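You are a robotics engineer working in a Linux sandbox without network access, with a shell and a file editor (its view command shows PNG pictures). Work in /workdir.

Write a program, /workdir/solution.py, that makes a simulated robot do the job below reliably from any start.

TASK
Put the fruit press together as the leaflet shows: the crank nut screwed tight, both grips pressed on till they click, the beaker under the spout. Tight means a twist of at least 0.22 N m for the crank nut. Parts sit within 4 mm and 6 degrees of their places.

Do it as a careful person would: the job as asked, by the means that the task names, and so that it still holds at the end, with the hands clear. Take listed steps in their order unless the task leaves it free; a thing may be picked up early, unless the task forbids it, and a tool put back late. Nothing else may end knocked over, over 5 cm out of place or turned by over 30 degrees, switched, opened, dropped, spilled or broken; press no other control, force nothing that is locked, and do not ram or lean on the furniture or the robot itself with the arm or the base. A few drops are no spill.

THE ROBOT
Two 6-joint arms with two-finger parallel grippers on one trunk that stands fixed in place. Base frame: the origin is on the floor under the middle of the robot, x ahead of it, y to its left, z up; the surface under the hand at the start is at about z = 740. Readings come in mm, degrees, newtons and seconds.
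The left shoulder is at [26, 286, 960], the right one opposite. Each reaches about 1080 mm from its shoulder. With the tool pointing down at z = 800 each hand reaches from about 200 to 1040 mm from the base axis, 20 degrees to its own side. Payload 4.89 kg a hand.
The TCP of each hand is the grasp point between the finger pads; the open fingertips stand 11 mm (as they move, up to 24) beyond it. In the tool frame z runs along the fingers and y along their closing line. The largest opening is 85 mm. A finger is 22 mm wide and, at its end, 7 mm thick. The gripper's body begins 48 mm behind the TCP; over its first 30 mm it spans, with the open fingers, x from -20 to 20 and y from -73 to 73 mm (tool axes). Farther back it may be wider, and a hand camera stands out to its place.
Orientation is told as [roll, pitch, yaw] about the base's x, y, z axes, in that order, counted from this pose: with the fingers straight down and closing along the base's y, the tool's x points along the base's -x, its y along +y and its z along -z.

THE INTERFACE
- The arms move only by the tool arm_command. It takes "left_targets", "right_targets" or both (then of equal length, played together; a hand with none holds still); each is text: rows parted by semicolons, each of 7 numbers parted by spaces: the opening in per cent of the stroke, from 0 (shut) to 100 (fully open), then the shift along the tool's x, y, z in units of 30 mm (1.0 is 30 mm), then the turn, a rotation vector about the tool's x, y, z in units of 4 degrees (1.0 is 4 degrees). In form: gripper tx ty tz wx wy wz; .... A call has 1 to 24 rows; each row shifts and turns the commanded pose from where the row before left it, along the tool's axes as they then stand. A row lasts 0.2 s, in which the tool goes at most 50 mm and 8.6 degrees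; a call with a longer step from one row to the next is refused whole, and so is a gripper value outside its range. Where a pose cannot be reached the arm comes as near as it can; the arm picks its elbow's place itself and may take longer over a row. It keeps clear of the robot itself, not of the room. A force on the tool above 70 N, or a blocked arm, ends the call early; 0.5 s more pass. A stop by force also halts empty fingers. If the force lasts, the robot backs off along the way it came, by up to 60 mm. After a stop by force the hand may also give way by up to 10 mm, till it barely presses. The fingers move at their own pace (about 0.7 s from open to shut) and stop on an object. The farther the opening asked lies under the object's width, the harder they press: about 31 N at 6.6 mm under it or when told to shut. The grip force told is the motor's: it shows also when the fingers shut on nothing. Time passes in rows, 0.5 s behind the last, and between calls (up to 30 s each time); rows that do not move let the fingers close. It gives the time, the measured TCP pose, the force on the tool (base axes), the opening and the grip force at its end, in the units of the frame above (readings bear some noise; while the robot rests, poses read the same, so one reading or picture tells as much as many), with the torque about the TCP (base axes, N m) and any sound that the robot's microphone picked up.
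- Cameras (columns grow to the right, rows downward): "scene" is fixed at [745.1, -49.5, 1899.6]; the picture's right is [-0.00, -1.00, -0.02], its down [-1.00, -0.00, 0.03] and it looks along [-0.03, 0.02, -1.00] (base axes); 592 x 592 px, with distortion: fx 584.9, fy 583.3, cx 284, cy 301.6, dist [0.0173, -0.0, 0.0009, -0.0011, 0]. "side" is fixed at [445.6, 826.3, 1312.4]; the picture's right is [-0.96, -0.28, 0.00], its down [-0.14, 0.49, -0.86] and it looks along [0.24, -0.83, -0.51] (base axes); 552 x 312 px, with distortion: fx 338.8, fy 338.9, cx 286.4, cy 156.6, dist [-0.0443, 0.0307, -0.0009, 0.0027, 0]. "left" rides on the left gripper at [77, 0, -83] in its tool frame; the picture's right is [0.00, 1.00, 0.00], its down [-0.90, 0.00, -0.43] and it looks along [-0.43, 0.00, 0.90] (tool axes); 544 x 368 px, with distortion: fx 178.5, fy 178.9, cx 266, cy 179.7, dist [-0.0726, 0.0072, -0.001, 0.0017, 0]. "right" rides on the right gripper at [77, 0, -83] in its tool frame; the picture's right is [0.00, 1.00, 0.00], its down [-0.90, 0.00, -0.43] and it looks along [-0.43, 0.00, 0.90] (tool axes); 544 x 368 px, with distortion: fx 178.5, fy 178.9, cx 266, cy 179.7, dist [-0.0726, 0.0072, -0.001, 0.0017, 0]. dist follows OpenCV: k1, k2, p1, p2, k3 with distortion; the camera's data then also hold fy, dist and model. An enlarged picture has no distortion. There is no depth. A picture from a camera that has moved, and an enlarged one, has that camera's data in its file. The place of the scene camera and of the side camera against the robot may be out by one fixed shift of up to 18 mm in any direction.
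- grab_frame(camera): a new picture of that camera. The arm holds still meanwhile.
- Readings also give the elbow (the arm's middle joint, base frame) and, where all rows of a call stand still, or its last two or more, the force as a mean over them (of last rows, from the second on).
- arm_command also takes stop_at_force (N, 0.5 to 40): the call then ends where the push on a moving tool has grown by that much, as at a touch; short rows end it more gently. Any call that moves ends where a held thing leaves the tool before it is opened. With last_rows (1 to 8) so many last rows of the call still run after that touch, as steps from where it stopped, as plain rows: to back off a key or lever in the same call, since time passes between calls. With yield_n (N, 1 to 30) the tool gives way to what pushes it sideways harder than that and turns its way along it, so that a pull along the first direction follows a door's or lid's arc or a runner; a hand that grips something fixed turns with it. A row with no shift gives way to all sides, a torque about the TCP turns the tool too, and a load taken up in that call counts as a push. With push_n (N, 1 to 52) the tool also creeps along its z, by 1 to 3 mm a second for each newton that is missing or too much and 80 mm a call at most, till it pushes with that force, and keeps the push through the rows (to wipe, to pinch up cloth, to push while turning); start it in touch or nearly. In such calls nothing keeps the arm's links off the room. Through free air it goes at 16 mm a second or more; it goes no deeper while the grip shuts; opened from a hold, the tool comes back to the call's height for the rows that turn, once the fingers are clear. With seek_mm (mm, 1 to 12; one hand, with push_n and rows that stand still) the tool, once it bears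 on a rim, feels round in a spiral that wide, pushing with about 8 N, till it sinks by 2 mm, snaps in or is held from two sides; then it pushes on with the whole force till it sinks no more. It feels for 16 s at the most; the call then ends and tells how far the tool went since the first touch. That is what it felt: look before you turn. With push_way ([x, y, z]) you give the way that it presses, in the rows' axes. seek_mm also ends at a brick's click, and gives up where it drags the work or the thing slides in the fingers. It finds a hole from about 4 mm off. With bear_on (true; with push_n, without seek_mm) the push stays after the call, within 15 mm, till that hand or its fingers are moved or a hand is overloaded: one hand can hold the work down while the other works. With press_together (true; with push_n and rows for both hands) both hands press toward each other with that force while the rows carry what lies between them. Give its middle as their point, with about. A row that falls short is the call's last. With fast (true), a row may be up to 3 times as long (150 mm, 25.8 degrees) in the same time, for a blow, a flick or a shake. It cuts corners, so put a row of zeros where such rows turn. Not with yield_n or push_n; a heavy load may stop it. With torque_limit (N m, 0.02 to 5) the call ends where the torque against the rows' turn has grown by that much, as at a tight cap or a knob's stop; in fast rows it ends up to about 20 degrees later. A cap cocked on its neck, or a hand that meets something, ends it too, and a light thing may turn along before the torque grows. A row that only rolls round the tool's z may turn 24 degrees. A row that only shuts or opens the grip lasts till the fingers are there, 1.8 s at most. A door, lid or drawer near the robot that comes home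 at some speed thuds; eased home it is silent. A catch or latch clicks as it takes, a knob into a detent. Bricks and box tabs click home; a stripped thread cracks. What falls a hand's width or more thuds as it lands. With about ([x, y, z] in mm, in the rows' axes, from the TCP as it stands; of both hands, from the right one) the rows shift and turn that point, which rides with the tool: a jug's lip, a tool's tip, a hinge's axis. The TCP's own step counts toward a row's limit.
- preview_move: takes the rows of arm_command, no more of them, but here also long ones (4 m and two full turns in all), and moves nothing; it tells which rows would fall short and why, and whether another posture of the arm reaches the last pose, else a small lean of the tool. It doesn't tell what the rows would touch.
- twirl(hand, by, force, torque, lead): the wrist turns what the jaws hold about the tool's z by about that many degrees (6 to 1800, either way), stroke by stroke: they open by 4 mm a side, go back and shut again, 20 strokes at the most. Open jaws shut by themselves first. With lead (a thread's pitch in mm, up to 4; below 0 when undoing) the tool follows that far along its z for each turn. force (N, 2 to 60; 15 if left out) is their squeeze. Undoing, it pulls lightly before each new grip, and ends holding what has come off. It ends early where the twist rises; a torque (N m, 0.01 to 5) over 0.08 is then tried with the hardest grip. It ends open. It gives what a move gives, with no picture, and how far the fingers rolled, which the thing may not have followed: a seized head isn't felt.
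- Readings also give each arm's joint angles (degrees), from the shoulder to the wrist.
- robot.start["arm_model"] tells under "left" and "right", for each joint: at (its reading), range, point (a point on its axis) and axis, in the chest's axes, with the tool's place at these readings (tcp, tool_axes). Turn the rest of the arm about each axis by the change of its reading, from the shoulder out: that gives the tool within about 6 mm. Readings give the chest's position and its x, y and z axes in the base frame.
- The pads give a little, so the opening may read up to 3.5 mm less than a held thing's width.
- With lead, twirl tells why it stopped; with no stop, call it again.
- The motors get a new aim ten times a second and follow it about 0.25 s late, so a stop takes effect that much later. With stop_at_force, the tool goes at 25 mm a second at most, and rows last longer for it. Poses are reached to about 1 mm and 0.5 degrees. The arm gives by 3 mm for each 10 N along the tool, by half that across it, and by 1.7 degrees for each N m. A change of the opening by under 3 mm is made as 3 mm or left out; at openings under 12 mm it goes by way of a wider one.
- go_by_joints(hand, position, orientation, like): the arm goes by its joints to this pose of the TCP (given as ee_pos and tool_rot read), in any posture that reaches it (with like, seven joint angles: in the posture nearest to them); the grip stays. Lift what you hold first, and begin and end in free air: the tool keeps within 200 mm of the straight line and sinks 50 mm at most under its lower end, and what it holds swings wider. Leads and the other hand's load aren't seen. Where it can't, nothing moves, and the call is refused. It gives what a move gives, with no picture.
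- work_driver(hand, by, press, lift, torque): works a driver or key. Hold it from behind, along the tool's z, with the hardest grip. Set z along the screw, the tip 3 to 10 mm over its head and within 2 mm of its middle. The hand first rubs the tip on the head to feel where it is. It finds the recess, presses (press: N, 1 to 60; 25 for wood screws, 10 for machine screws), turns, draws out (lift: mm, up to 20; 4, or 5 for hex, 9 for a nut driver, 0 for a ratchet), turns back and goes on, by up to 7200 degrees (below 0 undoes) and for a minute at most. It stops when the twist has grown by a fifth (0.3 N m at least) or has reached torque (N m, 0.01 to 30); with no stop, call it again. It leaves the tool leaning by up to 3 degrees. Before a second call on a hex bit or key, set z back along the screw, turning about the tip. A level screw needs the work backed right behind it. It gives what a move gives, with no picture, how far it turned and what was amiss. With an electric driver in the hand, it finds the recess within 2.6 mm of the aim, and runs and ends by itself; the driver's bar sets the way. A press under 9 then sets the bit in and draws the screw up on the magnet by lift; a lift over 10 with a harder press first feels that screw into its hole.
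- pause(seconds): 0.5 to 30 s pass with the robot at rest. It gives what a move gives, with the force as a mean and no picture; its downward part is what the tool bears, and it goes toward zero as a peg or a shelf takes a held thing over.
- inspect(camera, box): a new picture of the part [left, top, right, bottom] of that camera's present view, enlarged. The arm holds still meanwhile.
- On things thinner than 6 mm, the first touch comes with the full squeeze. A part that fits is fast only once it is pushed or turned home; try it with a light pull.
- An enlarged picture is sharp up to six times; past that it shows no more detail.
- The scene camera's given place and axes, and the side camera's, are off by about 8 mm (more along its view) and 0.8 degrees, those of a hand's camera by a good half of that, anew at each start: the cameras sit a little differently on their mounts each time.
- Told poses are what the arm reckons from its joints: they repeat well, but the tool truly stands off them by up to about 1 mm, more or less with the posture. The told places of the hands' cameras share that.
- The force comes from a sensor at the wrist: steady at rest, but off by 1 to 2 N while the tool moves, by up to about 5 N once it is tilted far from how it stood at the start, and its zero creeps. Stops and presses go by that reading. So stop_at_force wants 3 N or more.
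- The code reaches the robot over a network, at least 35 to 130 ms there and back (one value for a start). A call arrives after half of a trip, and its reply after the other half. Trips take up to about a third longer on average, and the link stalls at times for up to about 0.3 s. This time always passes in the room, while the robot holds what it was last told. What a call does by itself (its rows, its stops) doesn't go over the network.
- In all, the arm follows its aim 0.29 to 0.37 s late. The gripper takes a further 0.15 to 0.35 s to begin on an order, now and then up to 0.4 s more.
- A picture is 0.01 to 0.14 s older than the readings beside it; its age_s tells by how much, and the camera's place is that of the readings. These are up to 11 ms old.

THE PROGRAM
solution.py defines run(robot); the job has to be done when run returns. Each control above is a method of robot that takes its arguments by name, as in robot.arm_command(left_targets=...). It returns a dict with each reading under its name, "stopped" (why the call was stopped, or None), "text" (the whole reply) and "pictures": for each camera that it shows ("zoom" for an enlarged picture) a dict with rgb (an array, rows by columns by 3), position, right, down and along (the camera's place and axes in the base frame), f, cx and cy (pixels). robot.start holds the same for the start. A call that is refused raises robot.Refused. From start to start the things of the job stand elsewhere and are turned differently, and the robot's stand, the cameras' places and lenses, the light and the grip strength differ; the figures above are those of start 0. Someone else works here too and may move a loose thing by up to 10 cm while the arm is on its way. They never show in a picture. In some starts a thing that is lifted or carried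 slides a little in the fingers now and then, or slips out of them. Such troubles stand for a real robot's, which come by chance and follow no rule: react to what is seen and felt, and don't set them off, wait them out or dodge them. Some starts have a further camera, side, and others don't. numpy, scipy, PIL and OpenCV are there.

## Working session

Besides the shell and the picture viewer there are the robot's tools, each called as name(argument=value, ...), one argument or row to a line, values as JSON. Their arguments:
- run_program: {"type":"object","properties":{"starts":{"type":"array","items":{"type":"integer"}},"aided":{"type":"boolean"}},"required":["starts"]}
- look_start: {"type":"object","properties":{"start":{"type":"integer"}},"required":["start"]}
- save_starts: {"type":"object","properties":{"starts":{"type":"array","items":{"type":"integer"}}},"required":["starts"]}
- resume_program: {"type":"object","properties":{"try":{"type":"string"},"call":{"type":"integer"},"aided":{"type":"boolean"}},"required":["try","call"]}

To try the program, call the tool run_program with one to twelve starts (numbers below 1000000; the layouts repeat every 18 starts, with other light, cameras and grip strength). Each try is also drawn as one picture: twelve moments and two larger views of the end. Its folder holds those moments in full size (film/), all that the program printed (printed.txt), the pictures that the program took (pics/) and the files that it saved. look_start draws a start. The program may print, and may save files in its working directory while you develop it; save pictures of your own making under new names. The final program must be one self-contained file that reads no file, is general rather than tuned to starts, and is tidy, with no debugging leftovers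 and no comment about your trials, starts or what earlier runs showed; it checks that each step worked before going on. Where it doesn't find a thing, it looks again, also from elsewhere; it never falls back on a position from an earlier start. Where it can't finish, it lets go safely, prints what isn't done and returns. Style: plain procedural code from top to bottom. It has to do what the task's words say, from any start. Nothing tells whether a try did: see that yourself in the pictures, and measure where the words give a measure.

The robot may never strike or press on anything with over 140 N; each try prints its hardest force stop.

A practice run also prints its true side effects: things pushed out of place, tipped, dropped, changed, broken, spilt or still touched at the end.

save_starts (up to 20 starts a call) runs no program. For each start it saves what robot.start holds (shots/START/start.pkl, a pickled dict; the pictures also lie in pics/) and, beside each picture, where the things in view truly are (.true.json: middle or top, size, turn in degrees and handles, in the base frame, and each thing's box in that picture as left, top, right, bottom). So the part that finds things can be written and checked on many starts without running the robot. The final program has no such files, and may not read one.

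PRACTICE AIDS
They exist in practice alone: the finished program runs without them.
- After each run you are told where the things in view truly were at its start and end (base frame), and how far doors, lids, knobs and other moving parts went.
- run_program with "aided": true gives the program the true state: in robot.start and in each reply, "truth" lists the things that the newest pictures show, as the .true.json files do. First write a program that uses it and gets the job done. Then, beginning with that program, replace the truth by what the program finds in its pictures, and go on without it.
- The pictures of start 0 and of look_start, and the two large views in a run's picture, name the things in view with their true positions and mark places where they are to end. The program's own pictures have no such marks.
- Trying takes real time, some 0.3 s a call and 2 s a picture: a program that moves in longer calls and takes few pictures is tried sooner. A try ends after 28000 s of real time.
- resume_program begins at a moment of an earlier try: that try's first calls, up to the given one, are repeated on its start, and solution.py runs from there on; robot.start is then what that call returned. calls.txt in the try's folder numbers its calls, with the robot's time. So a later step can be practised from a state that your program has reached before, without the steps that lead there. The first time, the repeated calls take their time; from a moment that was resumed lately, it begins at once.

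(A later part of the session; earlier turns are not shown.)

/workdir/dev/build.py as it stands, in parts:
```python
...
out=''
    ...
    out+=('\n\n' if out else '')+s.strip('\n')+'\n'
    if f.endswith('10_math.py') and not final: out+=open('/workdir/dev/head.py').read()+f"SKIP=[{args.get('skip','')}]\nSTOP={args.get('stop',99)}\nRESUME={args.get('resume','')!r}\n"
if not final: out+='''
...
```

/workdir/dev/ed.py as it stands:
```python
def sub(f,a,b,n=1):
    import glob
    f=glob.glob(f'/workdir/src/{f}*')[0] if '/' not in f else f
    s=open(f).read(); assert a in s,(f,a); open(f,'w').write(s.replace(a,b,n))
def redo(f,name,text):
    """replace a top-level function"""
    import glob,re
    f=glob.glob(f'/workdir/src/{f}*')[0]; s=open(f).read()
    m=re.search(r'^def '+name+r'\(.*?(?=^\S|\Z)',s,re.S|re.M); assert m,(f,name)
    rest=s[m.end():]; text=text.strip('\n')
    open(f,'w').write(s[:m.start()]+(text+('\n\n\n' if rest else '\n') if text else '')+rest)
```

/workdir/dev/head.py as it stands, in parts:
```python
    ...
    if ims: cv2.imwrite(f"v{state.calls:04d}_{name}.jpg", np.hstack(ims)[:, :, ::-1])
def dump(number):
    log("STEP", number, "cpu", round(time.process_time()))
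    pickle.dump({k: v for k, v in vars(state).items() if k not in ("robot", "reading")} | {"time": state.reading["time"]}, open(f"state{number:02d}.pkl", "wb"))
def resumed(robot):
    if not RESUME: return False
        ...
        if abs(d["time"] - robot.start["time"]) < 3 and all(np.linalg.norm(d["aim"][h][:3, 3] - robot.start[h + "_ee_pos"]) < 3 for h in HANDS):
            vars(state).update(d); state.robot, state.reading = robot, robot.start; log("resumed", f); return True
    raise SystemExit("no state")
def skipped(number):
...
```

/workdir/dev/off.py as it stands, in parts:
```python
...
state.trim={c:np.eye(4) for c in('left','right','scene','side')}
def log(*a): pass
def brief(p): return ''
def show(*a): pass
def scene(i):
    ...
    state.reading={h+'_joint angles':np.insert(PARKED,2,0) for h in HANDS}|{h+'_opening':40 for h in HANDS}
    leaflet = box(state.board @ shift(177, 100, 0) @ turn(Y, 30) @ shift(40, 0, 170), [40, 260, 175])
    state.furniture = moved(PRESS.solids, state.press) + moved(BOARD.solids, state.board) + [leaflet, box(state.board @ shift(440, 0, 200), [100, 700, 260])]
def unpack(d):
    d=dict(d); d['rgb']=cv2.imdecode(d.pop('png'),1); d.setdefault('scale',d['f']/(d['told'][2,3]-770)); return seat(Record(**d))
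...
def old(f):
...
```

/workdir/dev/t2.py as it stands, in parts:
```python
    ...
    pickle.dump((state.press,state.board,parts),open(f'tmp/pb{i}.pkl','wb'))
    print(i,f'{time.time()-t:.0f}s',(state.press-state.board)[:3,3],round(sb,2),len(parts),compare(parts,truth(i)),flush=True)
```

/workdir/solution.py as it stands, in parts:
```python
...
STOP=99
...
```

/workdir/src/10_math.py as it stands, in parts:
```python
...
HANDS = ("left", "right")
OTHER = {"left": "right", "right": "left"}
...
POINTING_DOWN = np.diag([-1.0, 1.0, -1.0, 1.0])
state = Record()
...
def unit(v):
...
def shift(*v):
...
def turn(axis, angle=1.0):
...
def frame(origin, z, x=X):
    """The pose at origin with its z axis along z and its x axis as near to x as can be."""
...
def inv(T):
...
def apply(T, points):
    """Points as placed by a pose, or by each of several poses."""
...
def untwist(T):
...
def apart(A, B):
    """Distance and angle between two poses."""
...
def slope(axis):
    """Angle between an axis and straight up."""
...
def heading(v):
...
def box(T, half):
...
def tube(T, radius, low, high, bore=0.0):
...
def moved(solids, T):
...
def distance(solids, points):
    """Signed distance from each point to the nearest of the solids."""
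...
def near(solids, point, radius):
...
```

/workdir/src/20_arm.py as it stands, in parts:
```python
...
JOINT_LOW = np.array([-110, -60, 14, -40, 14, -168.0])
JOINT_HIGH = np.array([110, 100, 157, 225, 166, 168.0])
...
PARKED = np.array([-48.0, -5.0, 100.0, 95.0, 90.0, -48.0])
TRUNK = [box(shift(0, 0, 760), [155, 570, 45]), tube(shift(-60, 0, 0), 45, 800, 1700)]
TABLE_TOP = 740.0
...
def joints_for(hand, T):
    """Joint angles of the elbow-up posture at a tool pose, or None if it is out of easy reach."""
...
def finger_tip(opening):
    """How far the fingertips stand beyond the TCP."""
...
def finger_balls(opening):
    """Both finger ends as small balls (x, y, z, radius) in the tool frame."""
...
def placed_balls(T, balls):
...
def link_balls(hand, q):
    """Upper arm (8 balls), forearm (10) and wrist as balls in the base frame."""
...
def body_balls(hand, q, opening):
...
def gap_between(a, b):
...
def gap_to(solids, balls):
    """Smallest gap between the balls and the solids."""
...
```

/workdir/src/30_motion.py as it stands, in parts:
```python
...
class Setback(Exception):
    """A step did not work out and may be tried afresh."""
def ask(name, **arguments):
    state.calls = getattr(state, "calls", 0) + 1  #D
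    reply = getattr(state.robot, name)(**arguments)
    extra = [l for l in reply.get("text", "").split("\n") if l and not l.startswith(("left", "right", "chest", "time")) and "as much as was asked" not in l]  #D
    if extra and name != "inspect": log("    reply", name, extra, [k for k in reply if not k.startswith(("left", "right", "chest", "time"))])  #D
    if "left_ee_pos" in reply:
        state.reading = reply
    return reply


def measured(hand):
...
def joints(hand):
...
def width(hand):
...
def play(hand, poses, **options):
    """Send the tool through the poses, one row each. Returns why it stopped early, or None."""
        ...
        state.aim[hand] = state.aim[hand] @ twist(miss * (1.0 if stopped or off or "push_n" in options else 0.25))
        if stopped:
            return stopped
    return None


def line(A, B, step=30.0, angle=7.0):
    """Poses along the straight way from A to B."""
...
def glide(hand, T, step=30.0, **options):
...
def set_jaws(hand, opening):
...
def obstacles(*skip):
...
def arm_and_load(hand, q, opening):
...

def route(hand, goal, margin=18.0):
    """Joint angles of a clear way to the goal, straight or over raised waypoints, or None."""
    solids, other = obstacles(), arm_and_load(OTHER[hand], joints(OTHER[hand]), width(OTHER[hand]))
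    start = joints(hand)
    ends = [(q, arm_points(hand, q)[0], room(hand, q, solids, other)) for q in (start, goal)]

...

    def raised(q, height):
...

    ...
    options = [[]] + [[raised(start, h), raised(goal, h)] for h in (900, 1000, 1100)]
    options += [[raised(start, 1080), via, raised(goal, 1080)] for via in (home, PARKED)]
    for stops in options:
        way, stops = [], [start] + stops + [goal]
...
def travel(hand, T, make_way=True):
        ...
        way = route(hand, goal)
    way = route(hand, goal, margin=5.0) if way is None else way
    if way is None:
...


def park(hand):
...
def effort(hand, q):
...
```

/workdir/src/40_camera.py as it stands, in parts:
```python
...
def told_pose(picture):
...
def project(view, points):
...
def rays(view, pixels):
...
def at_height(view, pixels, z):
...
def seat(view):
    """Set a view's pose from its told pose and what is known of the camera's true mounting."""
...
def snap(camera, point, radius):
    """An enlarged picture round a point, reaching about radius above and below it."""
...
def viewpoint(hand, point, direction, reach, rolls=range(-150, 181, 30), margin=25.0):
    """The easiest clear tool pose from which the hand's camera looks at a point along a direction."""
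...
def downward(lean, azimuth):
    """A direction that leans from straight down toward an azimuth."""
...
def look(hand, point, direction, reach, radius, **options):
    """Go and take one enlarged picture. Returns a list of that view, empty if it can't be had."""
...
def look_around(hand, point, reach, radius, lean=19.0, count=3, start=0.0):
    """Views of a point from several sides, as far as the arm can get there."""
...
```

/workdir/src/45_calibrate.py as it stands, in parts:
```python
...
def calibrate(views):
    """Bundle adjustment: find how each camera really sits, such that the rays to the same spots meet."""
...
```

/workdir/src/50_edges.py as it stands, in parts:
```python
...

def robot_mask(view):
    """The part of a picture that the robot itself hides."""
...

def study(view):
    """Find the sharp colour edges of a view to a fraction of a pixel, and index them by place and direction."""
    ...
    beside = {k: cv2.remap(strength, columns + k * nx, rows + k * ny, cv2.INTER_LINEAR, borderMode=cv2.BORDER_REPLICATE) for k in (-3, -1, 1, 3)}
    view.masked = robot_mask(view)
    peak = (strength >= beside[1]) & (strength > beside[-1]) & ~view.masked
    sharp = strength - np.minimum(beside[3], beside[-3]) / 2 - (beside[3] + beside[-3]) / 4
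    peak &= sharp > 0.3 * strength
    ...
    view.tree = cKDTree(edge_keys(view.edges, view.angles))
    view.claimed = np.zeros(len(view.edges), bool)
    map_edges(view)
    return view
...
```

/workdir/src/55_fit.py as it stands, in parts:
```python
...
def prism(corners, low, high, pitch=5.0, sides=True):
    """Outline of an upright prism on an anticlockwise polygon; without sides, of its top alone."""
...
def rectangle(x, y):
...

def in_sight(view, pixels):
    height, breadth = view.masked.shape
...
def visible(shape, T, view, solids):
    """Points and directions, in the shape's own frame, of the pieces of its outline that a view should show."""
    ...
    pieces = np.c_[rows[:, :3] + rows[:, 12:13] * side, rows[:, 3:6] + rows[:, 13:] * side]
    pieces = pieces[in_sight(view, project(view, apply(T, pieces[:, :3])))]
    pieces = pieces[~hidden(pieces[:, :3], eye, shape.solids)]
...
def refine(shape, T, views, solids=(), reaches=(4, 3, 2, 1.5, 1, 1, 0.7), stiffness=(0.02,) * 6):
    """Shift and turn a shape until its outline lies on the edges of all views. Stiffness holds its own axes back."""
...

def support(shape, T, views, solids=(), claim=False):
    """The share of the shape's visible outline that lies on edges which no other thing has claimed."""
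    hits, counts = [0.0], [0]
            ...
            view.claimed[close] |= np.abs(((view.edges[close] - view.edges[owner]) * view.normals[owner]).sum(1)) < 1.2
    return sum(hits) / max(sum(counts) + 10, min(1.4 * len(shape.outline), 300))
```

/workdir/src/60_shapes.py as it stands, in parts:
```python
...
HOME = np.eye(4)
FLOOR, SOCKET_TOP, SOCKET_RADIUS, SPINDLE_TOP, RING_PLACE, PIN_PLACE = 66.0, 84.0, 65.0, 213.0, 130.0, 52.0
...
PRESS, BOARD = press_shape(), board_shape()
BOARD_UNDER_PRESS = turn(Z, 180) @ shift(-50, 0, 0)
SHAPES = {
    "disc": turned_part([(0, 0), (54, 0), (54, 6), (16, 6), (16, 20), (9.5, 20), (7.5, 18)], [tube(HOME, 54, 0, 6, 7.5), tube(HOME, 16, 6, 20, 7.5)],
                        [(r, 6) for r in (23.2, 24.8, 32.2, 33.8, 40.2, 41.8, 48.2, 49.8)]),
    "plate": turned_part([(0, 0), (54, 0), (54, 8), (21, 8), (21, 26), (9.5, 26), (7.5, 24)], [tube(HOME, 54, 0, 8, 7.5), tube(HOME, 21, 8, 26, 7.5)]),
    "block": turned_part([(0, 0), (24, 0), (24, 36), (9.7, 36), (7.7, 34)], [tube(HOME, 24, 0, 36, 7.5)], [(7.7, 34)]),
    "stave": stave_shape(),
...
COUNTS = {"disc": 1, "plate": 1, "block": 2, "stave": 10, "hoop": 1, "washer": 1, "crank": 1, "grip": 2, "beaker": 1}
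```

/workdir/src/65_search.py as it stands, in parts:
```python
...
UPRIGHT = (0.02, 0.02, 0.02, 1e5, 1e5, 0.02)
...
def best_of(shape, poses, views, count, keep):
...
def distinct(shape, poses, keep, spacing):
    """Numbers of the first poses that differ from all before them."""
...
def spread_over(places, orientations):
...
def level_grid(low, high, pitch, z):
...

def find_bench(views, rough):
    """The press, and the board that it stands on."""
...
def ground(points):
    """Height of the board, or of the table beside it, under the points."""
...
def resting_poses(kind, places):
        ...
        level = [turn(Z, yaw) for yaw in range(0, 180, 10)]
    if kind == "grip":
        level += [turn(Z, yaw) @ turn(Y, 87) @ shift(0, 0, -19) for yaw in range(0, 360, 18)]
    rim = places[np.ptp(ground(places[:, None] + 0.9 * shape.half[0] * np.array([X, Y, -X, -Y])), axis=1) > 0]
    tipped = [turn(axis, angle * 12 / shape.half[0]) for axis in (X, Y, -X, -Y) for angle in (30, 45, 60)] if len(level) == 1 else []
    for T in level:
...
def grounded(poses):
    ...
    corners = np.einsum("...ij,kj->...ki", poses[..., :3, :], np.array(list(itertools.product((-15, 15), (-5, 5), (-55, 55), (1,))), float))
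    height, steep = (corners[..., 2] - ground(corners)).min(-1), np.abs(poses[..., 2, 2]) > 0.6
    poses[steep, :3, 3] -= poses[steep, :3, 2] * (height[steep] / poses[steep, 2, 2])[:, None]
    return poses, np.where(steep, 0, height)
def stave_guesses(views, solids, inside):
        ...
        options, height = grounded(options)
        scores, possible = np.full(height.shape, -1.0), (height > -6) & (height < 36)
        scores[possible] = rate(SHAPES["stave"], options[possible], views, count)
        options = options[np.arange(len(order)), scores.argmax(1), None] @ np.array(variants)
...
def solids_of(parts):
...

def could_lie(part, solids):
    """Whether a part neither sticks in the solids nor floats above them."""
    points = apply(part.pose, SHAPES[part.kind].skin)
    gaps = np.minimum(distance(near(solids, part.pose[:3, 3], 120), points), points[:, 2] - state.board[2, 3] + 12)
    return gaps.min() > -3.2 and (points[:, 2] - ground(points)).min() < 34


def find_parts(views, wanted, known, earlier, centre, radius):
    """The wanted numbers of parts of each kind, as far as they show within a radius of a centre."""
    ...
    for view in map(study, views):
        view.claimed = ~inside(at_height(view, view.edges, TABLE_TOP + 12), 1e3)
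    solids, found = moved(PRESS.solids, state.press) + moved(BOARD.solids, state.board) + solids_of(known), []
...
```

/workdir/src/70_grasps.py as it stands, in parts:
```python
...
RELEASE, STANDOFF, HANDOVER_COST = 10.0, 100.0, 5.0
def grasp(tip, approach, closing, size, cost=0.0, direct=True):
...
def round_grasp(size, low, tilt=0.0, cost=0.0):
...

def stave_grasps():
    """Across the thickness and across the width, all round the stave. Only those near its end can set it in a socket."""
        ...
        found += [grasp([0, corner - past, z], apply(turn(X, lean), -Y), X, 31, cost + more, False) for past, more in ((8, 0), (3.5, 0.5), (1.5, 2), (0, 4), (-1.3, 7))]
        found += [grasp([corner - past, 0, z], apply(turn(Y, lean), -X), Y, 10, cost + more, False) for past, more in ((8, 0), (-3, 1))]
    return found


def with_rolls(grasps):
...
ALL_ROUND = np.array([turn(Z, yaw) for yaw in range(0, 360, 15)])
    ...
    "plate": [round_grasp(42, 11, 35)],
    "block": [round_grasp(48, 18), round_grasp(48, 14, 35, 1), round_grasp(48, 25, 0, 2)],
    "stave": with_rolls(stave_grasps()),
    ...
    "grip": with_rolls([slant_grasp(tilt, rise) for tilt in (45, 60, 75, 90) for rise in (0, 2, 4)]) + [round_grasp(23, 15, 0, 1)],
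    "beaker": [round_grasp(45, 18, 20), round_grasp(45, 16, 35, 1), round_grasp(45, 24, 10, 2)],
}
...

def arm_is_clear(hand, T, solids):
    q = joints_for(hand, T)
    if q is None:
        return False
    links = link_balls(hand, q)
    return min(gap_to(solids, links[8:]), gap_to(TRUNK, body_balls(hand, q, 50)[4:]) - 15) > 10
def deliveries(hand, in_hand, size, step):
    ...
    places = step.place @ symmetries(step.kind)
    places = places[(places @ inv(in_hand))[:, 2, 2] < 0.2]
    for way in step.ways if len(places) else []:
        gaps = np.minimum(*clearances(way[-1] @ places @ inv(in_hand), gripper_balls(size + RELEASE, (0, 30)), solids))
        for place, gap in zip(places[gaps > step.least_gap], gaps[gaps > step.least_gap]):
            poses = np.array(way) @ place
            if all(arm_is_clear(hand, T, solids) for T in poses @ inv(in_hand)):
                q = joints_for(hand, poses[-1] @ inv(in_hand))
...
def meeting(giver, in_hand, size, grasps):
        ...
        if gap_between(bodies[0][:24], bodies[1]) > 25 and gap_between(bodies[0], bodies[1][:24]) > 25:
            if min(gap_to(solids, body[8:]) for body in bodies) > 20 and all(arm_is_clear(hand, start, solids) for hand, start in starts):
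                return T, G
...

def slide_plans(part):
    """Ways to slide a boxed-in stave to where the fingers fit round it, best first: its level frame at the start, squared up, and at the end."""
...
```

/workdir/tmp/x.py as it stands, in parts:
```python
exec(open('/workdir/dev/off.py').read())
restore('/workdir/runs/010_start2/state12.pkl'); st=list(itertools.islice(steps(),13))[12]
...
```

```bash
cd /workdir; cp -r src tmp/src_v2; cat > tmp/e.py <<'E'
exec(open('/workdir/dev/ed.py').read())
# ---- depth-aware robot mask
redo('50','robot_mask','''
def robot_depth(view):
    """For each pixel of a picture, how far off the robot's own body is; infinite where it does not show."""
    height, breadth = view.rgb.shape[:2]
    sight = unit(rays(view, np.mgrid[1.5:breadth:4, 1.5:height:4].T)).astype(np.float32)
    body = view.body[np.linalg.norm(view.body[:, :3] - view.eye, axis=1) > view.body[:, 3] + 28]
    offset = (body[:, :3] - view.eye).astype(np.float32)
    along = sight @ offset.T
    chord = along**2 - ((offset**2).sum(1) - (body[:, 3] + 1.5) ** 2).astype(np.float32)
    depth = np.where((chord > 0) & (along > 0), along - np.sqrt(np.abs(chord)), np.inf).min(2, initial=np.inf)
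    return cv2.resize(depth, (breadth, height), interpolation=cv2.INTER_NEAREST)
''')
sub('50','''    view.masked = robot_mask(view)
    peak = (strength >= beside[1]) & (strength > beside[-1]) & ~view.masked
''','''    view.depth = robot_depth(view)
    view.masked = np.isfinite(view.depth)
    peak = (strength >= beside[1]) & (strength > beside[-1])
''')
sub('50','''    view.claimed = np.zeros(len(view.edges), bool)
''','''    view.claimed = np.zeros(len(view.edges), bool)
''')
redo('55','in_sight','''
def in_sight(view, points):
    """Which points are inside a picture and not behind the robot."""
    height, breadth = view.depth.shape
    column, row = np.rint(np.clip(project(view, points), 0, [breadth - 1, height - 1])).astype(int).T
    inside = (row > 2) & (row < height - 3) & (column > 2) & (column < breadth - 3)
    return inside & (np.linalg.norm(points - view.eye, axis=1) < view.depth[row, column])
''')
sub('55','in_sight(view, project(view, apply(T, pieces[:, :3])))','in_sight(view, apply(T, pieces[:, :3]))')
sub('55','''def support(shape, T, views, solids=(), claim=False):
    """The share of the shape's visible outline that lies on edges which no other thing has claimed."""''','''def support(shape, T, views, solids=(), claim=False, least=300):
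    """The share of the shape's visible outline that lies on unclaimed edges; it is less if under least pieces show."""''')
sub('55','min(1.4 * len(shape.outline), 300))','min(1.4 * len(shape.outline), least))')
sub('65','''        view.claimed = ~inside(at_height(view, view.edges, TABLE_TOP + 12), 1e3)''','''        view.claimed = view.masked[view.cells] | ~inside(at_height(view, view.edges, TABLE_TOP + 12), 1e3)''')
# ---- press can be found again
redo('65','find_bench','''
def find_press(views, rough, yaw):
    """The pose of the press, which stands near a rough place and is turned about so far."""
    places = level_grid(rough - 130, rough + 130, 3, TABLE_TOP + 12)
    poses = best_of(PRESS, best_of(PRESS, spread_over(places, [turn(Z, yaw)]), views, 60, 400), views, 400, 3)
    poses = spread_over(poses[:, :3, 3], [turn(Z, yaw + more) for more in range(-18, 18, 2)])
    return refine(PRESS, best_of(PRESS, poses, views, 400, 1)[0].astype(float), views, stiffness=UPRIGHT)


def find_bench(views, rough):
    """The press, and the board that it stands on. Returns how well the press shows."""
    T = find_press(views, rough, 180)
    T = best_of(BOARD, np.array([T @ turn(Z, yaw) @ BOARD_UNDER_PRESS for yaw in range(0, 360, 36)]), views, 400, 1)[0] @ inv(BOARD_UNDER_PRESS)
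    state.press = refine(PRESS, T, views, stiffness=UPRIGHT)
    state.board = refine(BOARD, state.press @ BOARD_UNDER_PRESS, views, moved(PRESS.solids, state.press), stiffness=UPRIGHT)
    return support(PRESS, state.press, views)
''')
sub('65','''    if kind == "grip":
        level += [turn(Z, yaw) @ turn(Y, 87) @ shift(0, 0, -19) for yaw in range(0, 360, 18)]
''','''    if kind == "grip" or (kind in ("block", "beaker") and kind in state.missed):
        level += [turn(Z, yaw) @ turn(Y, 87 if kind == "grip" else 90) @ shift(0, 0, -19) for yaw in range(0, 360, 18)]
''')
sub('65','''for angle in (30, 45, 60)] if len(level) == 1 else []''','''for angle in (30, 45, 60)] if kind not in ("grip", "crank") else []''')
redo('65','could_lie','''
def could_lie(part, solids):
    """Whether a part neither sticks in the solids nor floats above them."""
    points = apply(part.pose, SHAPES[part.kind].skin)
    gap = np.minimum(distance(near(solids, part.pose[:3, 3], 120), points), points[:, 2] - state.board[2, 3] + 12).min()
    return gap > -3.2 and (gap < 3 or (points[:, 2] - ground(points)).min() < 34)
''')
sub('65','''        scores, possible = np.full(height.shape, -1.0), (height > -6) & (height < 36)
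''','''        over_press = np.linalg.norm(options[..., :2, 3] - state.press[:2, 3], axis=-1) < 95
        scores, possible = np.full(height.shape, -1.0), (height > -6) & ((height < 36) | over_press)
''')
sub('65','''    height, steep = (corners[..., 2] - ground(corners)).min(-1), np.abs(poses[..., 2, 2]) > 0.6
''','''    height = (corners[..., 2] - ground(corners)).min(-1)
    steep = (np.abs(poses[..., 2, 2]) > 0.6) & (np.linalg.norm(poses[..., :2, 3] - state.press[:2, 3], axis=-1) > 80)
''')
# ---- motion
sub('30','''    if "left_ee_pos" in reply:
        state.reading = reply
''','''    if "left_ee_pos" in reply:
        state.reading = reply
    state.heard += str(reply.get("heard", ""))
''')
sub('30','''    reply = getattr(state.robot, name)(**arguments)
''','''    try:
        reply = getattr(state.robot, name)(**arguments)
    except state.robot.Refused as refusal:
        raise Setback(f"a call was refused ({refusal})")
''')
sub('30','''        if stopped:
            return stopped
''','''        if stopped and "left the tool" in stopped:
            raise Setback("a part slipped out of the fingers")
        if stopped:
            return stopped
''')
redo('30','room','''
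def own_gap(balls):
    """Smallest gap between the balls of an arm and the trunk, or between its hand and its upper arm."""
    return min(gap_to(TRUNK, balls[4:]) - 15, gap_between(balls[24:], balls[:15]) + 8)


def room(hand, q, solids, other):
    """Smallest gap round the arm and its load at the joint angles q."""
    balls = arm_and_load(hand, q, state.opening[hand])
    return min(gap_to(solids, balls[8:]), own_gap(balls), (balls[:, 2] - balls[:, 3]).min() - TABLE_TOP, gap_between(balls, other) - 5)
''')
sub('30','''def route(hand, goal, margin=18.0):
    """Joint angles of a clear way to the goal, straight or over raised waypoints, or None."""
    solids, other = obstacles(), arm_and_load(OTHER[hand], joints(OTHER[hand]), width(OTHER[hand]))
    start = joints(hand)
''','''def route(hand, goal, tight=False):
    """Joint angles of a clear way to the goal, or None. Unless it is tight, it keeps above anything that may stand on the bench."""
    solids, margin = obstacles() + ([] if tight else [box(shift(700, 0, TABLE_TOP), [520, 900, 112])]), 5.0 if tight else 18.0
    start, other = joints(hand), arm_and_load(OTHER[hand], joints(OTHER[hand]), width(OTHER[hand]))
''')
sub('30','''    options += [[raised(start, 1080), via, raised(goal, 1080)] for via in (home, PARKED)]
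''','''    detours = np.clip(home + state.random.uniform(-1, 1, (25 * tight, 6)) * [50, 25, 30, 45, 45, 60], JOINT_LOW, JOINT_HIGH)
    options += [[raised(start, 1080), via, raised(goal, 1080)] for via in (home, PARKED)] + [[via] for via in detours]
''')
sub('30','route(hand, goal, margin=5.0)','route(hand, goal, tight=True)')
# ---- grasps
sub('70','''cost + more, False) for past, more in ((8, 0), (-3, 1))]
''','''cost + more, False) for past, more in ((8, 0), (-3, 1))]
        found += [canted(grasp([0, corner - past, z], apply(turn(X, lean), -Y), X, 32, cost + more, False), cant)
                  for past, more in ((9, 3), (6, 5)) for cant in (-25, 25)]
''')
sub('70','''def stave_grasps():''','''def canted(g, angle):
    """A grasp turned about a stave's length, so that it takes a tipped stave by two opposite edges."""
    return Record(**{**vars(g), "pose": turn(Z, angle) @ g.pose})


def stave_grasps():''')
sub('70','round_grasp(48, 25, 0, 2)]','round_grasp(48, 25, 0, 2), round_grasp(48, 10, 50, 3)]')
sub('70','round_grasp(45, 24, 10, 2)]','round_grasp(45, 24, 10, 2), round_grasp(45, 13, 50, 3)]')
redo('70','arm_is_clear','''
def arm_is_clear(hand, T, solids):
    q = joints_for(hand, T)
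    return q is not None and min(gap_to(solids, link_balls(hand, q)[8:]), own_gap(body_balls(hand, q, 50))) > 10
''')
sub('70','''    places = places[(places @ inv(in_hand))[:, 2, 2] < 0.2]
    for way in step.ways if len(places) else []:
        gaps =''','''    places = places[(places @ inv(in_hand))[:, 2, 2] < 0.2]
    for way in step.ways if len(places) else []:
        way = state.press @ np.array(way)
        gaps =''')
sub('70','''            poses = np.array(way) @ place
''','''            poses = way @ place
''')
sub('70','''            if min(gap_to(solids, body[8:]) for body in bodies) > 20 and''','''            if min(min(gap_to(solids, body[8:]), own_gap(body)) for body in bodies) > 20 and''')
redo('70','slide_plans','''
def shove_plans(part):
    """Ways to shove a boxed-in stave to where the fingers fit round it, best first.

    Each has the places where the pushing face starts and ends (x along the push), and the motion of the stave."""
    centre, solids = part.pose[:3, 3], raised_obstacles(part)
    grid = level_grid(centre - 280, centre + 280, 2, centre[2])
    free = np.min([distance(near(solids, centre, 330), grid + rise * Z) for rise in (-1, 8)], axis=0).reshape(int(np.sqrt(len(grid))), -1)

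    def gap(poses, points):
        cells = (apply(poses, points)[..., :2] - grid[0, :2]) / 2
        return ndimage.map_coordinates(free, np.moveaxis(cells, -1, 0), order=1, mode="nearest").min(-1)

    def overhang(poses):
        return (np.abs(apply(inv(state.board) @ poses, np.array([-20 * X, 20 * X]))[..., :2]) - BOARD.solids[0].half[:2]).max((-1, -2))

    rim, finger = (prism(rectangle(*half), 0, 0, 4, sides=False)[:, :3] for half in ((55, 15.5), (11, 6.5)))
    fingers, corners = np.vstack([finger + 26.5 * Y, finger - 26.5 * Y]), apply(part.pose, SHAPES["stave"].skin)
    start, lengths, options = frame(centre, Z, part.pose[:3, 2]), np.arange(10, 201, 5), []
    least, outmost = min(gap(start[None], rim)[0], 0.5) - 1, max(overhang(start[None])[0] + 1, -4)
    for aside, angle, quarter in itertools.product((0, -3, 3, -6, 6), range(-12, 13, 2), range(0, 360, 90)):
        squared = start @ shift(0, aside, 0) @ turn(Z, angle)
        push = squared @ turn(Z, quarter)
        poses = spread_over(np.outer(lengths, push[:3, 0]), [squared]).astype(float)
        passage = np.minimum.accumulate(np.where(overhang(poses) < outmost, gap(poses, rim), -9))
        room_at_end = np.max([np.minimum(gap(poses, fingers + along * X), 6) - abs(along) / 15 for along in (-36, -24, 0, 24, 36)], axis=0)
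        costs = lengths / 40 + abs(angle) / 10 + abs(aside) / 6 - np.minimum(passage, 4) - room_at_end
        costs[(passage < least) | (room_at_end < 2)] = np.inf
        best, behind = costs.argmin(), apply(inv(push), corners)[:, 0].min() - 3
        face = push @ shift(behind, 0, 0), push @ shift(lengths[best] - (15.5 if quarter % 180 else 55), 0, 0)
        options.append(Record(cost=costs[best], face=np.array(face), motion=poses[best] @ inv(start)))
    return sorted((way for way in options if np.isfinite(way.cost)), key=lambda way: way.cost)
''')
E
python tmp/e.py
cat > src/75_track.py <<'E'


# ---------------------------------------------------------------- keeping track of things

def middle_of(part):
    return apply(part.pose, SHAPES[part.kind].middle)


def nearer_hand(point):
    return "left" if point[1] > state.press[1, 3] else "right"


def spot_press(camera):
    """Rough middle of the press, from one wide picture."""
    middle = np.array([620.0, 50.0, TABLE_TOP + 40])
    views = look(camera, middle, -Z, 560, 400) if camera in HANDS else [snap(camera, middle, 600)]
    poses = spread_over(level_grid((300, -400), (1000, 500), 4, TABLE_TOP + 12), [turn(Z, 180)])
    return best_of(PRESS, best_of(PRESS, poses, views, 80, 1500), views, 500, 1)[0, :3, 3].astype(float)


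def calibration_views(hand, centre):
    """Views of the press and the leaflet with the hand turned many ways."""
    side, views = 1 if hand == "left" else -1, []
    for lean, azimuth, reach, rolls in ((38, 0, 300, (0, 30, -30)), (35, -70, 420, (70, 40)), (30, 60, 330, (-60, -30)),
                                        (10, 0, 330, (-100, -70, -40)), (15, 0, 360, (100, 70, 40))):
        views += look(hand, centre + [70, 40, 60], downward(lean, side * azimuth), reach, 140, rolls=side * np.array(rolls))
    return views


def bench_views(hand, centre, start):
    """Views of the hand's half of the bench."""
    side = 1 if hand == "left" else -1
    tiles = ((20, 130), (20, 410), (-180, 410), (-180, 130))
    return [view for x, y in tiles for view in look_around(hand, centre + [x, side * y, 30], 370, 150, start=start)]


def overhead_views(centre):
    return [snap("scene", centre + [x, y, 10], 190) for x in (-160, 20) for y in (-420, -140, 140, 420)]


def furnish():
    """Set up the standing obstacles: the press, its board, the leaflet and what lies behind that."""
    leaflet = box(state.board @ shift(177, 100, 0) @ turn(Y, 30) @ shift(40, 0, 170), [40, 260, 175])
    behind = box(state.board @ shift(440, 0, 200), [100, 700, 260])
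    state.furniture = moved(PRESS.solids, state.press) + moved(BOARD.solids, state.board) + [leaflet, behind]


def survey(camera):
    """Find how the cameras sit, and where the press and the parts are; one camera gives the first rough idea."""
    for hand in HANDS:
        park(hand)
    centre, views = spot_press(camera), []
    state.furniture = [box(shift(centre - 50 * X), [220, 640, 115]), tube(shift(centre), 100, 0, 220), box(shift(centre + 330 * X), [170, 640, 290])]
    for hand in HANDS:
        views += calibration_views(hand, centre) + bench_views(hand, centre, 0)
        park(hand)
    views += overhead_views(centre)
    doubt = calibrate(views)
    score = find_bench(views, centre)
    log("bench", camera, centre, doubt, score, len(views), state.press[:3, 3], heading(state.press[:3, 0]))  #D
    if score < 0.35 or doubt > 2.5:
        raise Setback("the press is not to be seen well")
    furnish()
    update(views, state.board[:3, 3], 700)


def fresh_side():
    """An azimuth that earlier looks have not come from."""
    return state.random.uniform(0, 360)


def update(views, centre, radius):
    """Renew the list of loose parts within a radius of a centre, and take in any missing ones that show there."""
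    inside = [part for part in state.loose if np.linalg.norm((middle_of(part) - centre)[:2]) < radius]
    outside = [part for part in state.loose if not any(part is other for other in inside)]
    elsewhere = outside + state.fitted + [held for held in state.held.values() if held]
    wanted = {kind: count - sum(part.kind == kind for part in elsewhere) for kind, count in COUNTS.items()}
    found = find_parts(views, {kind: count for kind, count in wanted.items() if count > 0}, outside + state.fitted, inside, centre, radius + 25)
    for part in found:
        part.setbacks = max([old.setbacks for old in inside if old.kind == part.kind and np.linalg.norm(middle_of(old) - middle_of(part)) < 20], default=0)
    state.loose = outside + found
    log("update", centre, radius, len(views), len(inside), brief(found))  #D


def search(kind):
    """Look for a lost part: round where it was last seen, or else all over the bench from new sides."""
    centre, spot = state.press[:3, 3], state.lost_at.pop(kind, None)
    state.missed.add(kind)
    if spot is not None:
        spot = np.r_[spot[:2], centre[2] + 20]
        update(look_around(nearer_hand(spot), spot, 370, 180, count=4, start=fresh_side()), spot, 160)
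    if not any(part.kind == kind for part in state.loose):
        views = []
        for hand in HANDS:
            views += bench_views(hand, centre, fresh_side())
            park(hand)
        update(views + overhead_views(centre), state.board[:3, 3], 700)


def follow_press(hand):
    """Find the press again, in case it has been shifted."""
    park(OTHER[hand])
    views = look_around(hand, apply(state.press, [20, 0, 60]), 370, 150, count=4, start=fresh_side())
    seen = find_press(views, state.press[:3, 3], heading(state.press[:3, 0]))
    log("follow press", untwist(inv(state.press) @ seen), support(PRESS, seen, views, solids_of(state.fitted)))  #D
    if support(PRESS, seen, views, solids_of(state.fitted)) > 0.35:
        for part in state.fitted:
            part.pose = seen @ inv(state.press) @ part.pose
        state.press = seen
        furnish()


def anchored(camera, point, radius):
    """An enlarged picture whose place is set against the press, as that shows from the same spot. Returns a list of it, or none."""
    views = []
    try:
        views.append(snap(camera, point, radius))
        views[0].astray = False
        wide = study(snap(camera, apply(state.press, [20, 0, 60]), 125))
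    except Setback:
        return views
    solids = solids_of(state.fitted)
    if len(visible(PRESS, state.press, wide, solids)) > 90:
        seen = refine(PRESS, state.press, [wide], solids, reaches=(2.5, 2, 1.5, 1, 1, 0.7), stiffness=(3, 3, 3, 1e7, 1e7, 40))
        offset, angle = apart(state.press, seen)
        views[0].astray = offset > 3.5 or angle > 2 or support(PRESS, seen, [wide], solids, least=0) < 0.28
        log("  anchor", camera, untwist(inv(state.press) @ seen)[[0, 1, 2, 5]], round(support(PRESS, seen, [wide], solids, least=0), 2), len(visible(PRESS, state.press, wide, solids)))  #D
        if not views[0].astray:
            views[0].told = state.press @ inv(seen) @ views[0].told
    return [seat(views[0])]


def take_post(watcher, point, across, swerve=0.0):
    """Bring the empty hand to where its camera sees a point from the side, as nearly along a direction as may be."""
    natural = -50 if watcher == "left" else 50
    options = [(azimuth, tilt) for azimuth in natural + np.arange(-60, 61, 15) for tilt in (60, 42)]
    options.sort(key=lambda o: abs(o[0] - natural - swerve) / 100 + (60 - o[1]) / 50 - abs(apply(turn(Z, o[0] - swerve), X) @ across))
    for (azimuth, tilt), reach in itertools.product(options, (250, 320)):
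        T = viewpoint(watcher, point, downward(tilt, azimuth), reach, rolls=range(-180, 180, 45), margin=30.0)
        if T is not None:
            return travel(watcher, T)


def measure_held(hand, views):
    """Find from the views how the held part sits in the fingers. Returns whether they bear out what was believed."""
    held = state.held[hand]
    shape, tool, solids = SHAPES[held.kind], state.aim[hand], solids_of(state.fitted)
    pad, stiffness = shift(0, 0, finger_tip(held.size) - 10), (0.5,) * 5 + (0.02 if held.kind == "crank" else 1e8,)
    turns = np.array([pad @ turn(Y, angle) @ inv(pad) for angle in np.arange(-30, 30.1, 1.5)])
    slides = spread_over(level_grid((-12, -12), (13, 19), 1.5, 0)[:, [0, 2, 1]], turns)
    poses = best_of(shape, best_of(shape, tool @ slides @ held.pose, views, 24, 600), views, 120, 600)
    poses = [tool @ held.pose] + list(poses[distinct(shape, poses, 4, 5)])
    if held.kind == "crank":
        poses += [poses[0] @ turn(Z, spin) for spin in (-15, -8, 8, 15)]
    poses = [refine(shape, T, views, solids, reaches=(3, 2, 1.5, 1, 1, 0.7), stiffness=stiffness) for T in poses]
    jumps = np.array([np.linalg.norm(apply(T, shape.skin) - apply(tool @ held.pose, shape.skin), axis=1).mean() for T in poses])
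    scores = np.array([support(shape, T, views, solids, least=60) for T in poses])
    best = np.argmax(scores - 0.012 * np.minimum(jumps, 10))
    log("  held", hand, held.kind, np.round(100 * scores), untwist(inv(pad) @ inv(tool) @ poses[best] @ inv(held.pose) @ pad), round(jumps[best], 1))  #D
    show("held", views, [(shape, poses[best])], solids)  #D
    if scores[best] > 0.3:
        held.pose = inv(tool) @ poses[best]
    return scores[best] > 0.3 and jumps[best] < 3.5


def sight_part(kind, place, views):
    """How a part shows on or over its place on the press: its pose, and whether it is there at all and whether it is home."""
    shape, solids = SHAPES[kind], moved(PRESS.solids, state.press) + solids_of(state.fitted)
    spins = [turn(Z, yaw) for yaw in range(0, 180 if kind == "crank" else 1, 3)]
    leans = [turn(Z, yaw) @ turn(X, lean) @ turn(Z, -yaw) for yaw in range(0, 360, 30) for lean in (3, 6)] if kind == "hoop" else []
    poses = best_of(shape, np.array([shift(0, 0, rise) @ place @ T for rise in np.arange(-4, 21, 1.0) for T in spins + leans]), views, 200, 1)
    poses = [refine(shape, T, views, solids, stiffness=(2,) * 6) for T in (place, poses[0])]
    scores = [support(shape, T, views, solids, least=100) for T in poses]
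    seen = poses[int(scores[1] > scores[0] + 0.04)]
    error = apply(inv(place) @ seen, shape.middle) - shape.middle
    aside, lean = np.hypot(error[0], error[1]), min(slope(seen[:3, 2]), slope(-seen[:3, 2]))
    rise = seen[2, 3] - place[2, 3]
    log("  sight", kind, np.round(100 * np.array(scores)), untwist(inv(place) @ seen))  #D
    show("sight", views, [(shape, seen)], solids)  #D
    there = max(scores) > 0.38 and aside < 6 and lean < 12
    return Record(kind=kind, pose=seen, there=there, home=there and np.hypot(aside, rise) < 3.2 and lean < 4.5)
E
cat > src/80_hands.py <<'E'


# ---------------------------------------------------------------- picking and placing

def feel(hand, T, force=5.0, step=20.0):
    """Move the tool toward a pose till it touches. Returns how far short it ended."""
    stopped = glide(hand, T, step=step, stop_at_force=force)
    short = apart(state.aim[hand], T)[0] if stopped else 0.0
    if stopped: log("  feel", hand, round(short, 1), state.reading[hand + "_force"], untwist(inv(T) @ measured(hand)))  #D
    return short


def bear_down(hand, force, **options):
    """Press straight down with a force, from where the tool touches."""
    down = -state.aim[hand][2, :3] * [0.5, 0.5, 1.0]
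    play(hand, [state.aim[hand]] * 5, push_n=force, push_way=[float(v) for v in unit(down)], **options)


def holds_well(hand):
    return -5 < width(hand) - state.held[hand].size < 4


def check_hold(hand):
    if not holds_well(hand):
        raise Setback(f"the {state.held[hand].kind} is not in the fingers as it should be")


def let_go(hand, back=60.0):
    """Open the fingers and draw the hand back."""
    held, state.held[hand] = state.held[hand], None
    set_jaws(hand, (held.size if held else width(hand)) + RELEASE)
    start, state.way_out[hand] = state.aim[hand], None
    play(hand, [start @ shift(0, 0, -d) for d in (5, 15, 30)] + line(start @ shift(0, 0, -30), start @ shift(0, 0, -back)))


def still_there(hand, part, views):
    """A last look from the hand on its way in; the part's pose gains from it."""
    shape, solids = SHAPES[part.kind], obstacles(part)
    view = snap(hand, middle_of(part), np.linalg.norm(shape.half) + 15)
    seen = refine(shape, part.pose, [view], solids, reaches=(2.5, 2, 1.5, 1), stiffness=(30,) * 6)
    aside = np.linalg.norm(np.cross(apply(seen, shape.middle) - middle_of(part), unit(middle_of(part) - view.eye)))
    score = support(shape, seen, [view], solids, least=0)
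    log("  last look", round(score, 2), round(aside, 1), len(visible(shape, seen, view, solids)))  #D
    show("last", [view], [(shape, seen)], solids)  #D
    if score < 0.25 / part.setbacks or aside > 2.5:
        return False
    part.pose = refine(shape, part.pose, views + [view], solids, reaches=(1.5, 1, 0.7))
    return True


def shove(part):
    """Push a boxed-in stave along the ground with the shut fingertips, to where there is room round it."""
    solids, plans = raised_obstacles(part), shove_plans(part)[:25]
    for lean, plan, roll in itertools.product((0, 20, -20), plans, (90, -90, 0, 180)):
        hand, level = nearer_hand(part.pose[:3, 3]), ground(plan.face[:, :3, 3]).max()
        tip = turn(Y, lean) @ turn(Z, roll) @ POINTING_DOWN @ shift(0, 0, -finger_tip(0))
        balls = placed_balls(tip, finger_balls(0))
        lowest = (balls[:, 2] - balls[:, 3]).min()
        foremost = (balls[:, 0] + balls[:, 3])[balls[:, 2] - lowest < 9].max()
        start, end = plan.face @ shift(-foremost, 0, level + 3 - lowest - plan.face[0, 2, 3]) @ tip
        above = [shift(0, 0, STANDOFF) @ T for T in (start, end)]
        gap = clearances(np.array(line(above[0], start, 15) + line(start, end, 6)), gripper_balls(0), solids)[0].min()
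        if gap > 1 and all(arm_is_clear(hand, T, solids) for T in [start, end] + above):
            break
    else:
        return False
    log("shove", hand, start[:3, 3], end[:3, 3] - start[:3, 3], lean, roll, round(gap, 1))  #D
    state.opening[hand] = 0.0
    travel(hand, above[0])
    state.way_out[hand] = above[0]
    if feel(hand, start, 4) > 3:
        raise Setback("the fingers met something beside the stave")
    stroke = end[:3, 3] - start[:3, 3]
    short = feel(hand, shift(stroke) @ state.aim[hand], 6)
    back = shift(-3 * unit(stroke)) @ state.aim[hand]
    state.way_out[hand] = None
    play(hand, [back] + line(back, shift(0, 0, STANDOFF) @ back))
    part.pose, part.setbacks = shift(-short * unit(stroke)) @ plan.motion @ part.pose, 0
    return True


def plan_pickup(step):
    """Choose a part for a step and have a close look at it. Returns the way to grasp it, and the views."""
    def candidates():
        return [part for part in state.loose if part.kind == step.kind]

    if not candidates():
        search(step.kind)
    if not candidates():
        raise Setback(f"no {step.kind} is to be seen")
    way = choose(step, candidates())
    spot = state.lost_at[step.kind] = middle_of(way.part if way else max(candidates(), key=urgency))
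    views = look_around(way.hand if way else nearer_hand(spot), spot, 265, 105, start=fresh_side())
    update(views, spot, 95)
    close = [part for part in candidates() if np.linalg.norm(middle_of(part) - spot) < 70]
    way = choose(step, close)
    if way is None:
        for part in close:
            part.setbacks += 1
        if close and step.kind == "stave" and choose(step, candidates()) is None:
            shove(max(close, key=urgency))
        raise Setback(f"the {step.kind} cannot be grasped" if close else f"the {step.kind} is gone from its place")
    return way, views


def pick(step):
    """Pick up a part for a step. Returns the hand that holds it."""
    way, views = plan_pickup(step)
    hand, part = way.hand, way.part
    log("pick", step.kind, hand, middle_of(part), "size", way.grasp.size, way.opening, "cost", round(way.cost, 1), "tilt", round(slope(-way.tool[:3, 2])), way.direct)  #D
    part.setbacks += 1
    hold = inv(part.pose) @ way.tool
    state.opening[hand] = way.opening
    travel(hand, way.tool @ shift(0, 0, -STANDOFF))
    state.way_out[hand] = state.aim[hand]
    if feel(hand, way.tool @ shift(0, 0, -45), 4) > 0 or not still_there(hand, part, views):
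        raise Setback(f"the {step.kind} has moved")
    short = feel(hand, part.pose @ hold, 4)
    if short > 4:
        raise Setback("the fingers met something on their way in")
    set_jaws(hand, 0)
    log("  shut", width(hand), state.reading[hand + "_grasp_force"], state.reading[hand + "_force"])  #D
    if not -5 < width(hand) - way.grasp.size < 3:
        set_jaws(hand, way.opening)
        raise Setback(f"the fingers did not close on the {step.kind}")
    state.loose = [other for other in state.loose if other is not part]
    rest = shift(-part.pose[:3, 3]) @ part.pose
    state.held[hand] = Record(kind=part.kind, pose=shift(0, 0, short) @ inv(hold), size=way.grasp.size, direct=way.direct, rest=rest, setbacks=0)
    on_press = np.linalg.norm(apply(inv(state.press), middle_of(part))[:2]) < 60
    height = max(125, on_press * (SPINDLE_TOP + 15 - apply(inv(state.press) @ part.pose, SHAPES[part.kind].skin)[:, 2].min()))
    state.way_out[hand] = shift(0, 0, height) @ state.aim[hand]
    if play(hand, [shift(0, 0, height * (k / 12) ** 1.7) @ state.aim[hand] for k in range(1, 13)]):
        raise Setback(f"the {step.kind} is caught")
    state.way_out[hand] = None
    check_hold(hand)
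    return hand


def put_down(hand):
    """Set the held part down on a free spot of the board."""
    held, solids, tool = state.held[hand], raised_obstacles(), state.aim[hand]
    shape = SHAPES[held.kind]
    spots = apply(state.board, level_grid((-120, -360), (121, 361), 20, 0))
    free = np.minimum(distance(solids, spots + 8 * Z), distance(solids, spots + 60 * Z)) - np.linalg.norm(shape.half)
    spots = spots[np.argsort(np.linalg.norm(spots - tool[:3, 3], axis=1) / 20 - np.minimum(free, 35))[:40]]
    for spot, spin in itertools.product(spots, ALL_ROUND[::2]):
        T = shift(spot - apply(held.rest, shape.skin)[:, 2].min() * Z) @ spin @ held.rest @ inv(held.pose)
        above = shift(0, 0, 125) @ T
        if clearances(T[None], gripper_balls(held.size + RELEASE, (0, 50)), solids)[0][0] > 3 and arm_is_clear(hand, T, solids) and arm_is_clear(hand, above, solids):
            break
    else:
        raise Setback(f"there is no room to put the {held.kind} down")
    log("put down", hand, held.kind, spot)  #D
    travel(hand, above)
    state.way_out[hand] = above
    feel(hand, shift(0, 0, -20) @ T, 4)
    state.lost_at[held.kind] = spot
    state.loose.append(Record(kind=held.kind, pose=state.aim[hand] @ held.pose, setbacks=1, score=0.0))
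    let_go(hand, STANDOFF)


def hand_over(giver, step):
    """Pass the held stave to the other hand, which takes it by its end. Returns that hand."""
    taker, held = OTHER[giver], state.held[giver]
    plan = meeting(giver, held.pose, held.size, takings(taker, step))
    if plan is None:
        raise Setback("the hands cannot meet")
    T, G = plan
    state.opening[taker] = 30.0
    travel(giver, T)
    check_hold(giver)
    travel(taker, T @ held.pose @ G @ shift(0, 0, -55))
    for back in (40, 48, 34):
        believed = measure_held(giver, [snap(hand, (state.aim[giver] @ held.pose)[:3, 3], 65) for hand in HANDS])
        goal = state.aim[giver] @ held.pose @ G
        state.way_out[taker] = goal @ shift(0, 0, -55)
        if feel(taker, goal @ shift(0, 0, -back), 4) > 0:
            raise Setback("the hands did not meet")
        if believed:
            break
    short = feel(taker, goal, 4)
    if short > 6:
        raise Setback("the hands did not meet")
    set_jaws(taker, 0)
    log("  taken", width(taker), state.reading[taker + "_force"], state.reading[taker + "_wrist_torque"])  #D
    if not 5 < width(taker) < 13:
        set_jaws(taker, 30)
        raise Setback("the other hand did not get hold of the stave")
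    upright = HOME if G[2, 2] < 0 else turn(X, 180)
    state.held[taker] = Record(kind="stave", pose=shift(0, 0, short) @ inv(G), size=10, direct=True, rest=upright, setbacks=0)
    state.way_out[taker] = None
    let_go(giver)
    check_hold(taker)
    return taker


def line_up(hand, step):
    """Hold the part over its place and look at it till it is clear how it sits in the fingers. Returns the way in."""
    held, watcher, shape = state.held[hand], OTHER[hand], SHAPES[step.kind]
    for swerve in (0, 30, -30, 15):
        ways = deliveries(hand, held.pose, held.size, step)
        if not ways:
            raise Setback(f"the {held.kind} cannot be set in as it is held")
        travel(hand, ways[0].poses[0] @ inv(held.pose))
        check_hold(hand)
        middle = apply(ways[0].poses[0], shape.middle)
        take_post(watcher, (middle + apply(state.press, [0, 0, 70])) / 2, state.aim[hand][:3, 1], swerve + 20 * held.setbacks)
        views = [view for camera in HANDS for view in anchored(camera, middle, np.linalg.norm(shape.half) + 25)]
        if any(view.astray for view in views) and not step.press_followed:
            step.press_followed = True
            follow_press(watcher)
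        elif measure_held(hand, views):
            return ways[0]
    raise Setback(f"the {held.kind} is not to be seen well in the fingers")


def set_in(hand, step):
    """Bring the held part down till it bears on its place. Returns that place, as turned for it."""
    def short():
        return state.aim[hand][2, 3] - tools[-1][2, 3]

    way, held = line_up(hand, step), state.held[hand]
    tools = way.poses @ inv(held.pose)
    glide(hand, tools[0], step=5.0)
    state.way_out[hand] = tools[0]
    free_load = state.reading[hand + "_force"][2]
    blocked = any(feel(hand, T, step.force) > 0 for T in [*tools[1:-1], shift(0, 0, step.rim + 4) @ tools[-1]])
    bears = blocked or feel(hand, shift(0, 0, -step.beyond) @ tools[-1], step.force, 3.5) > 0 or state.reading[hand + "_force"][2] > free_load + 2.5
    log("  set", bears, round(short(), 1), state.reading[hand + "_force"])  #D
    for options in ({}, {"seek_mm": 3.5}):
        check_hold(hand)
        if step.slack < short() < step.rim + 8:
            bear_down(hand, step.force + 5, **options)
            log("  bore", options, round(short(), 1), untwist(inv(tools[-1]) @ state.aim[hand]))  #D
    aside = np.linalg.norm((state.aim[hand] - tools[-1])[:2, 3])
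    if not bears or short() > step.slack or short() < -step.beyond - 3 or aside > 6.5:
        raise Setback(f"the {held.kind} does not find its place")
    return way.place
E
cat > src/85_job.py <<'E'


# ---------------------------------------------------------------- fastening

def reach_for(tools, solids):
    """The hand and the first of the tool poses that it can get to from above, the easiest way round."""
    for group in tools:
        options = [(effort(hand, joints_for(hand, T)), hand, T) for hand in HANDS for T in group
                   if arm_is_clear(hand, T, solids) and arm_is_clear(hand, shift(0, 0, 30) @ T, solids)]
        if options:
            return min(options, key=lambda option: option[0])[1:]
    raise Setback("neither hand can get there")


def start_thread(hand):
    """Turn the crank nut, which is held on the spindle's tip, till its thread has taken."""
    axis = shift(state.press[:3, 3])
    for _ in range(3):
        play(hand, [axis @ turn(Z, -8 * k) @ inv(axis) @ state.aim[hand] for k in range(1, 6)], push_n=5)


def tighten(step, seen):
    """Screw the crank nut down by its hub. Returns whether the twist rose to the full torque."""
    hub = np.r_[state.press[:2, 3], seen.pose[2, 3] + 16.5 + finger_tip(32)]
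    hand, T = reach_for([frame(hub, -Z) @ ALL_ROUND], obstacles())
    state.opening[hand] = 44.0
    travel(hand, shift(0, 0, 30) @ T)
    state.way_out[hand] = state.aim[hand]
    if feel(hand, T, 4) > 4:
        raise Setback("the fingers do not get round the crank nut")
    for by in (1440, 720, 360, 360):
        reply = ask("twirl", hand=hand, by=by, force=30, torque=TORQUE, lead=THREAD_PITCH)
        state.aim[hand], state.opening[hand] = measured(hand), width(hand)
        state.way_out[hand] = shift(0, 0, 40) @ state.aim[hand]
        log("  twirl", measured(hand)[:3, 3] - state.press[:3, 3], reply["stopped"], width(hand), joints(hand)[5])  #D
        if reply["stopped"]:
            break
    let_go(hand)
    return "torque asked" in (reply["stopped"] or "")


def press_home(step, seen, forces=(8, 16)):
    """Press on the top of a part with the shut fingertips, harder and harder till it clicks. Returns whether it did."""
    top = apply(seen.pose, SHAPES[seen.kind].middle) + SHAPES[seen.kind].half[2] * unit(seen.pose[:3, 2] * seen.pose[2, 2])
    if seen.kind == "hoop":
        top = top + 70 * unit(np.cross(seen.pose[:3, 2], np.cross(Z, seen.pose[:3, 2])) + 1e-6 * X)
    tips = [turn(Y, lean) @ POINTING_DOWN @ shift(11 * np.sign(lean), 0, -finger_tip(0)) for lean in (0, 12, 20, 28)]
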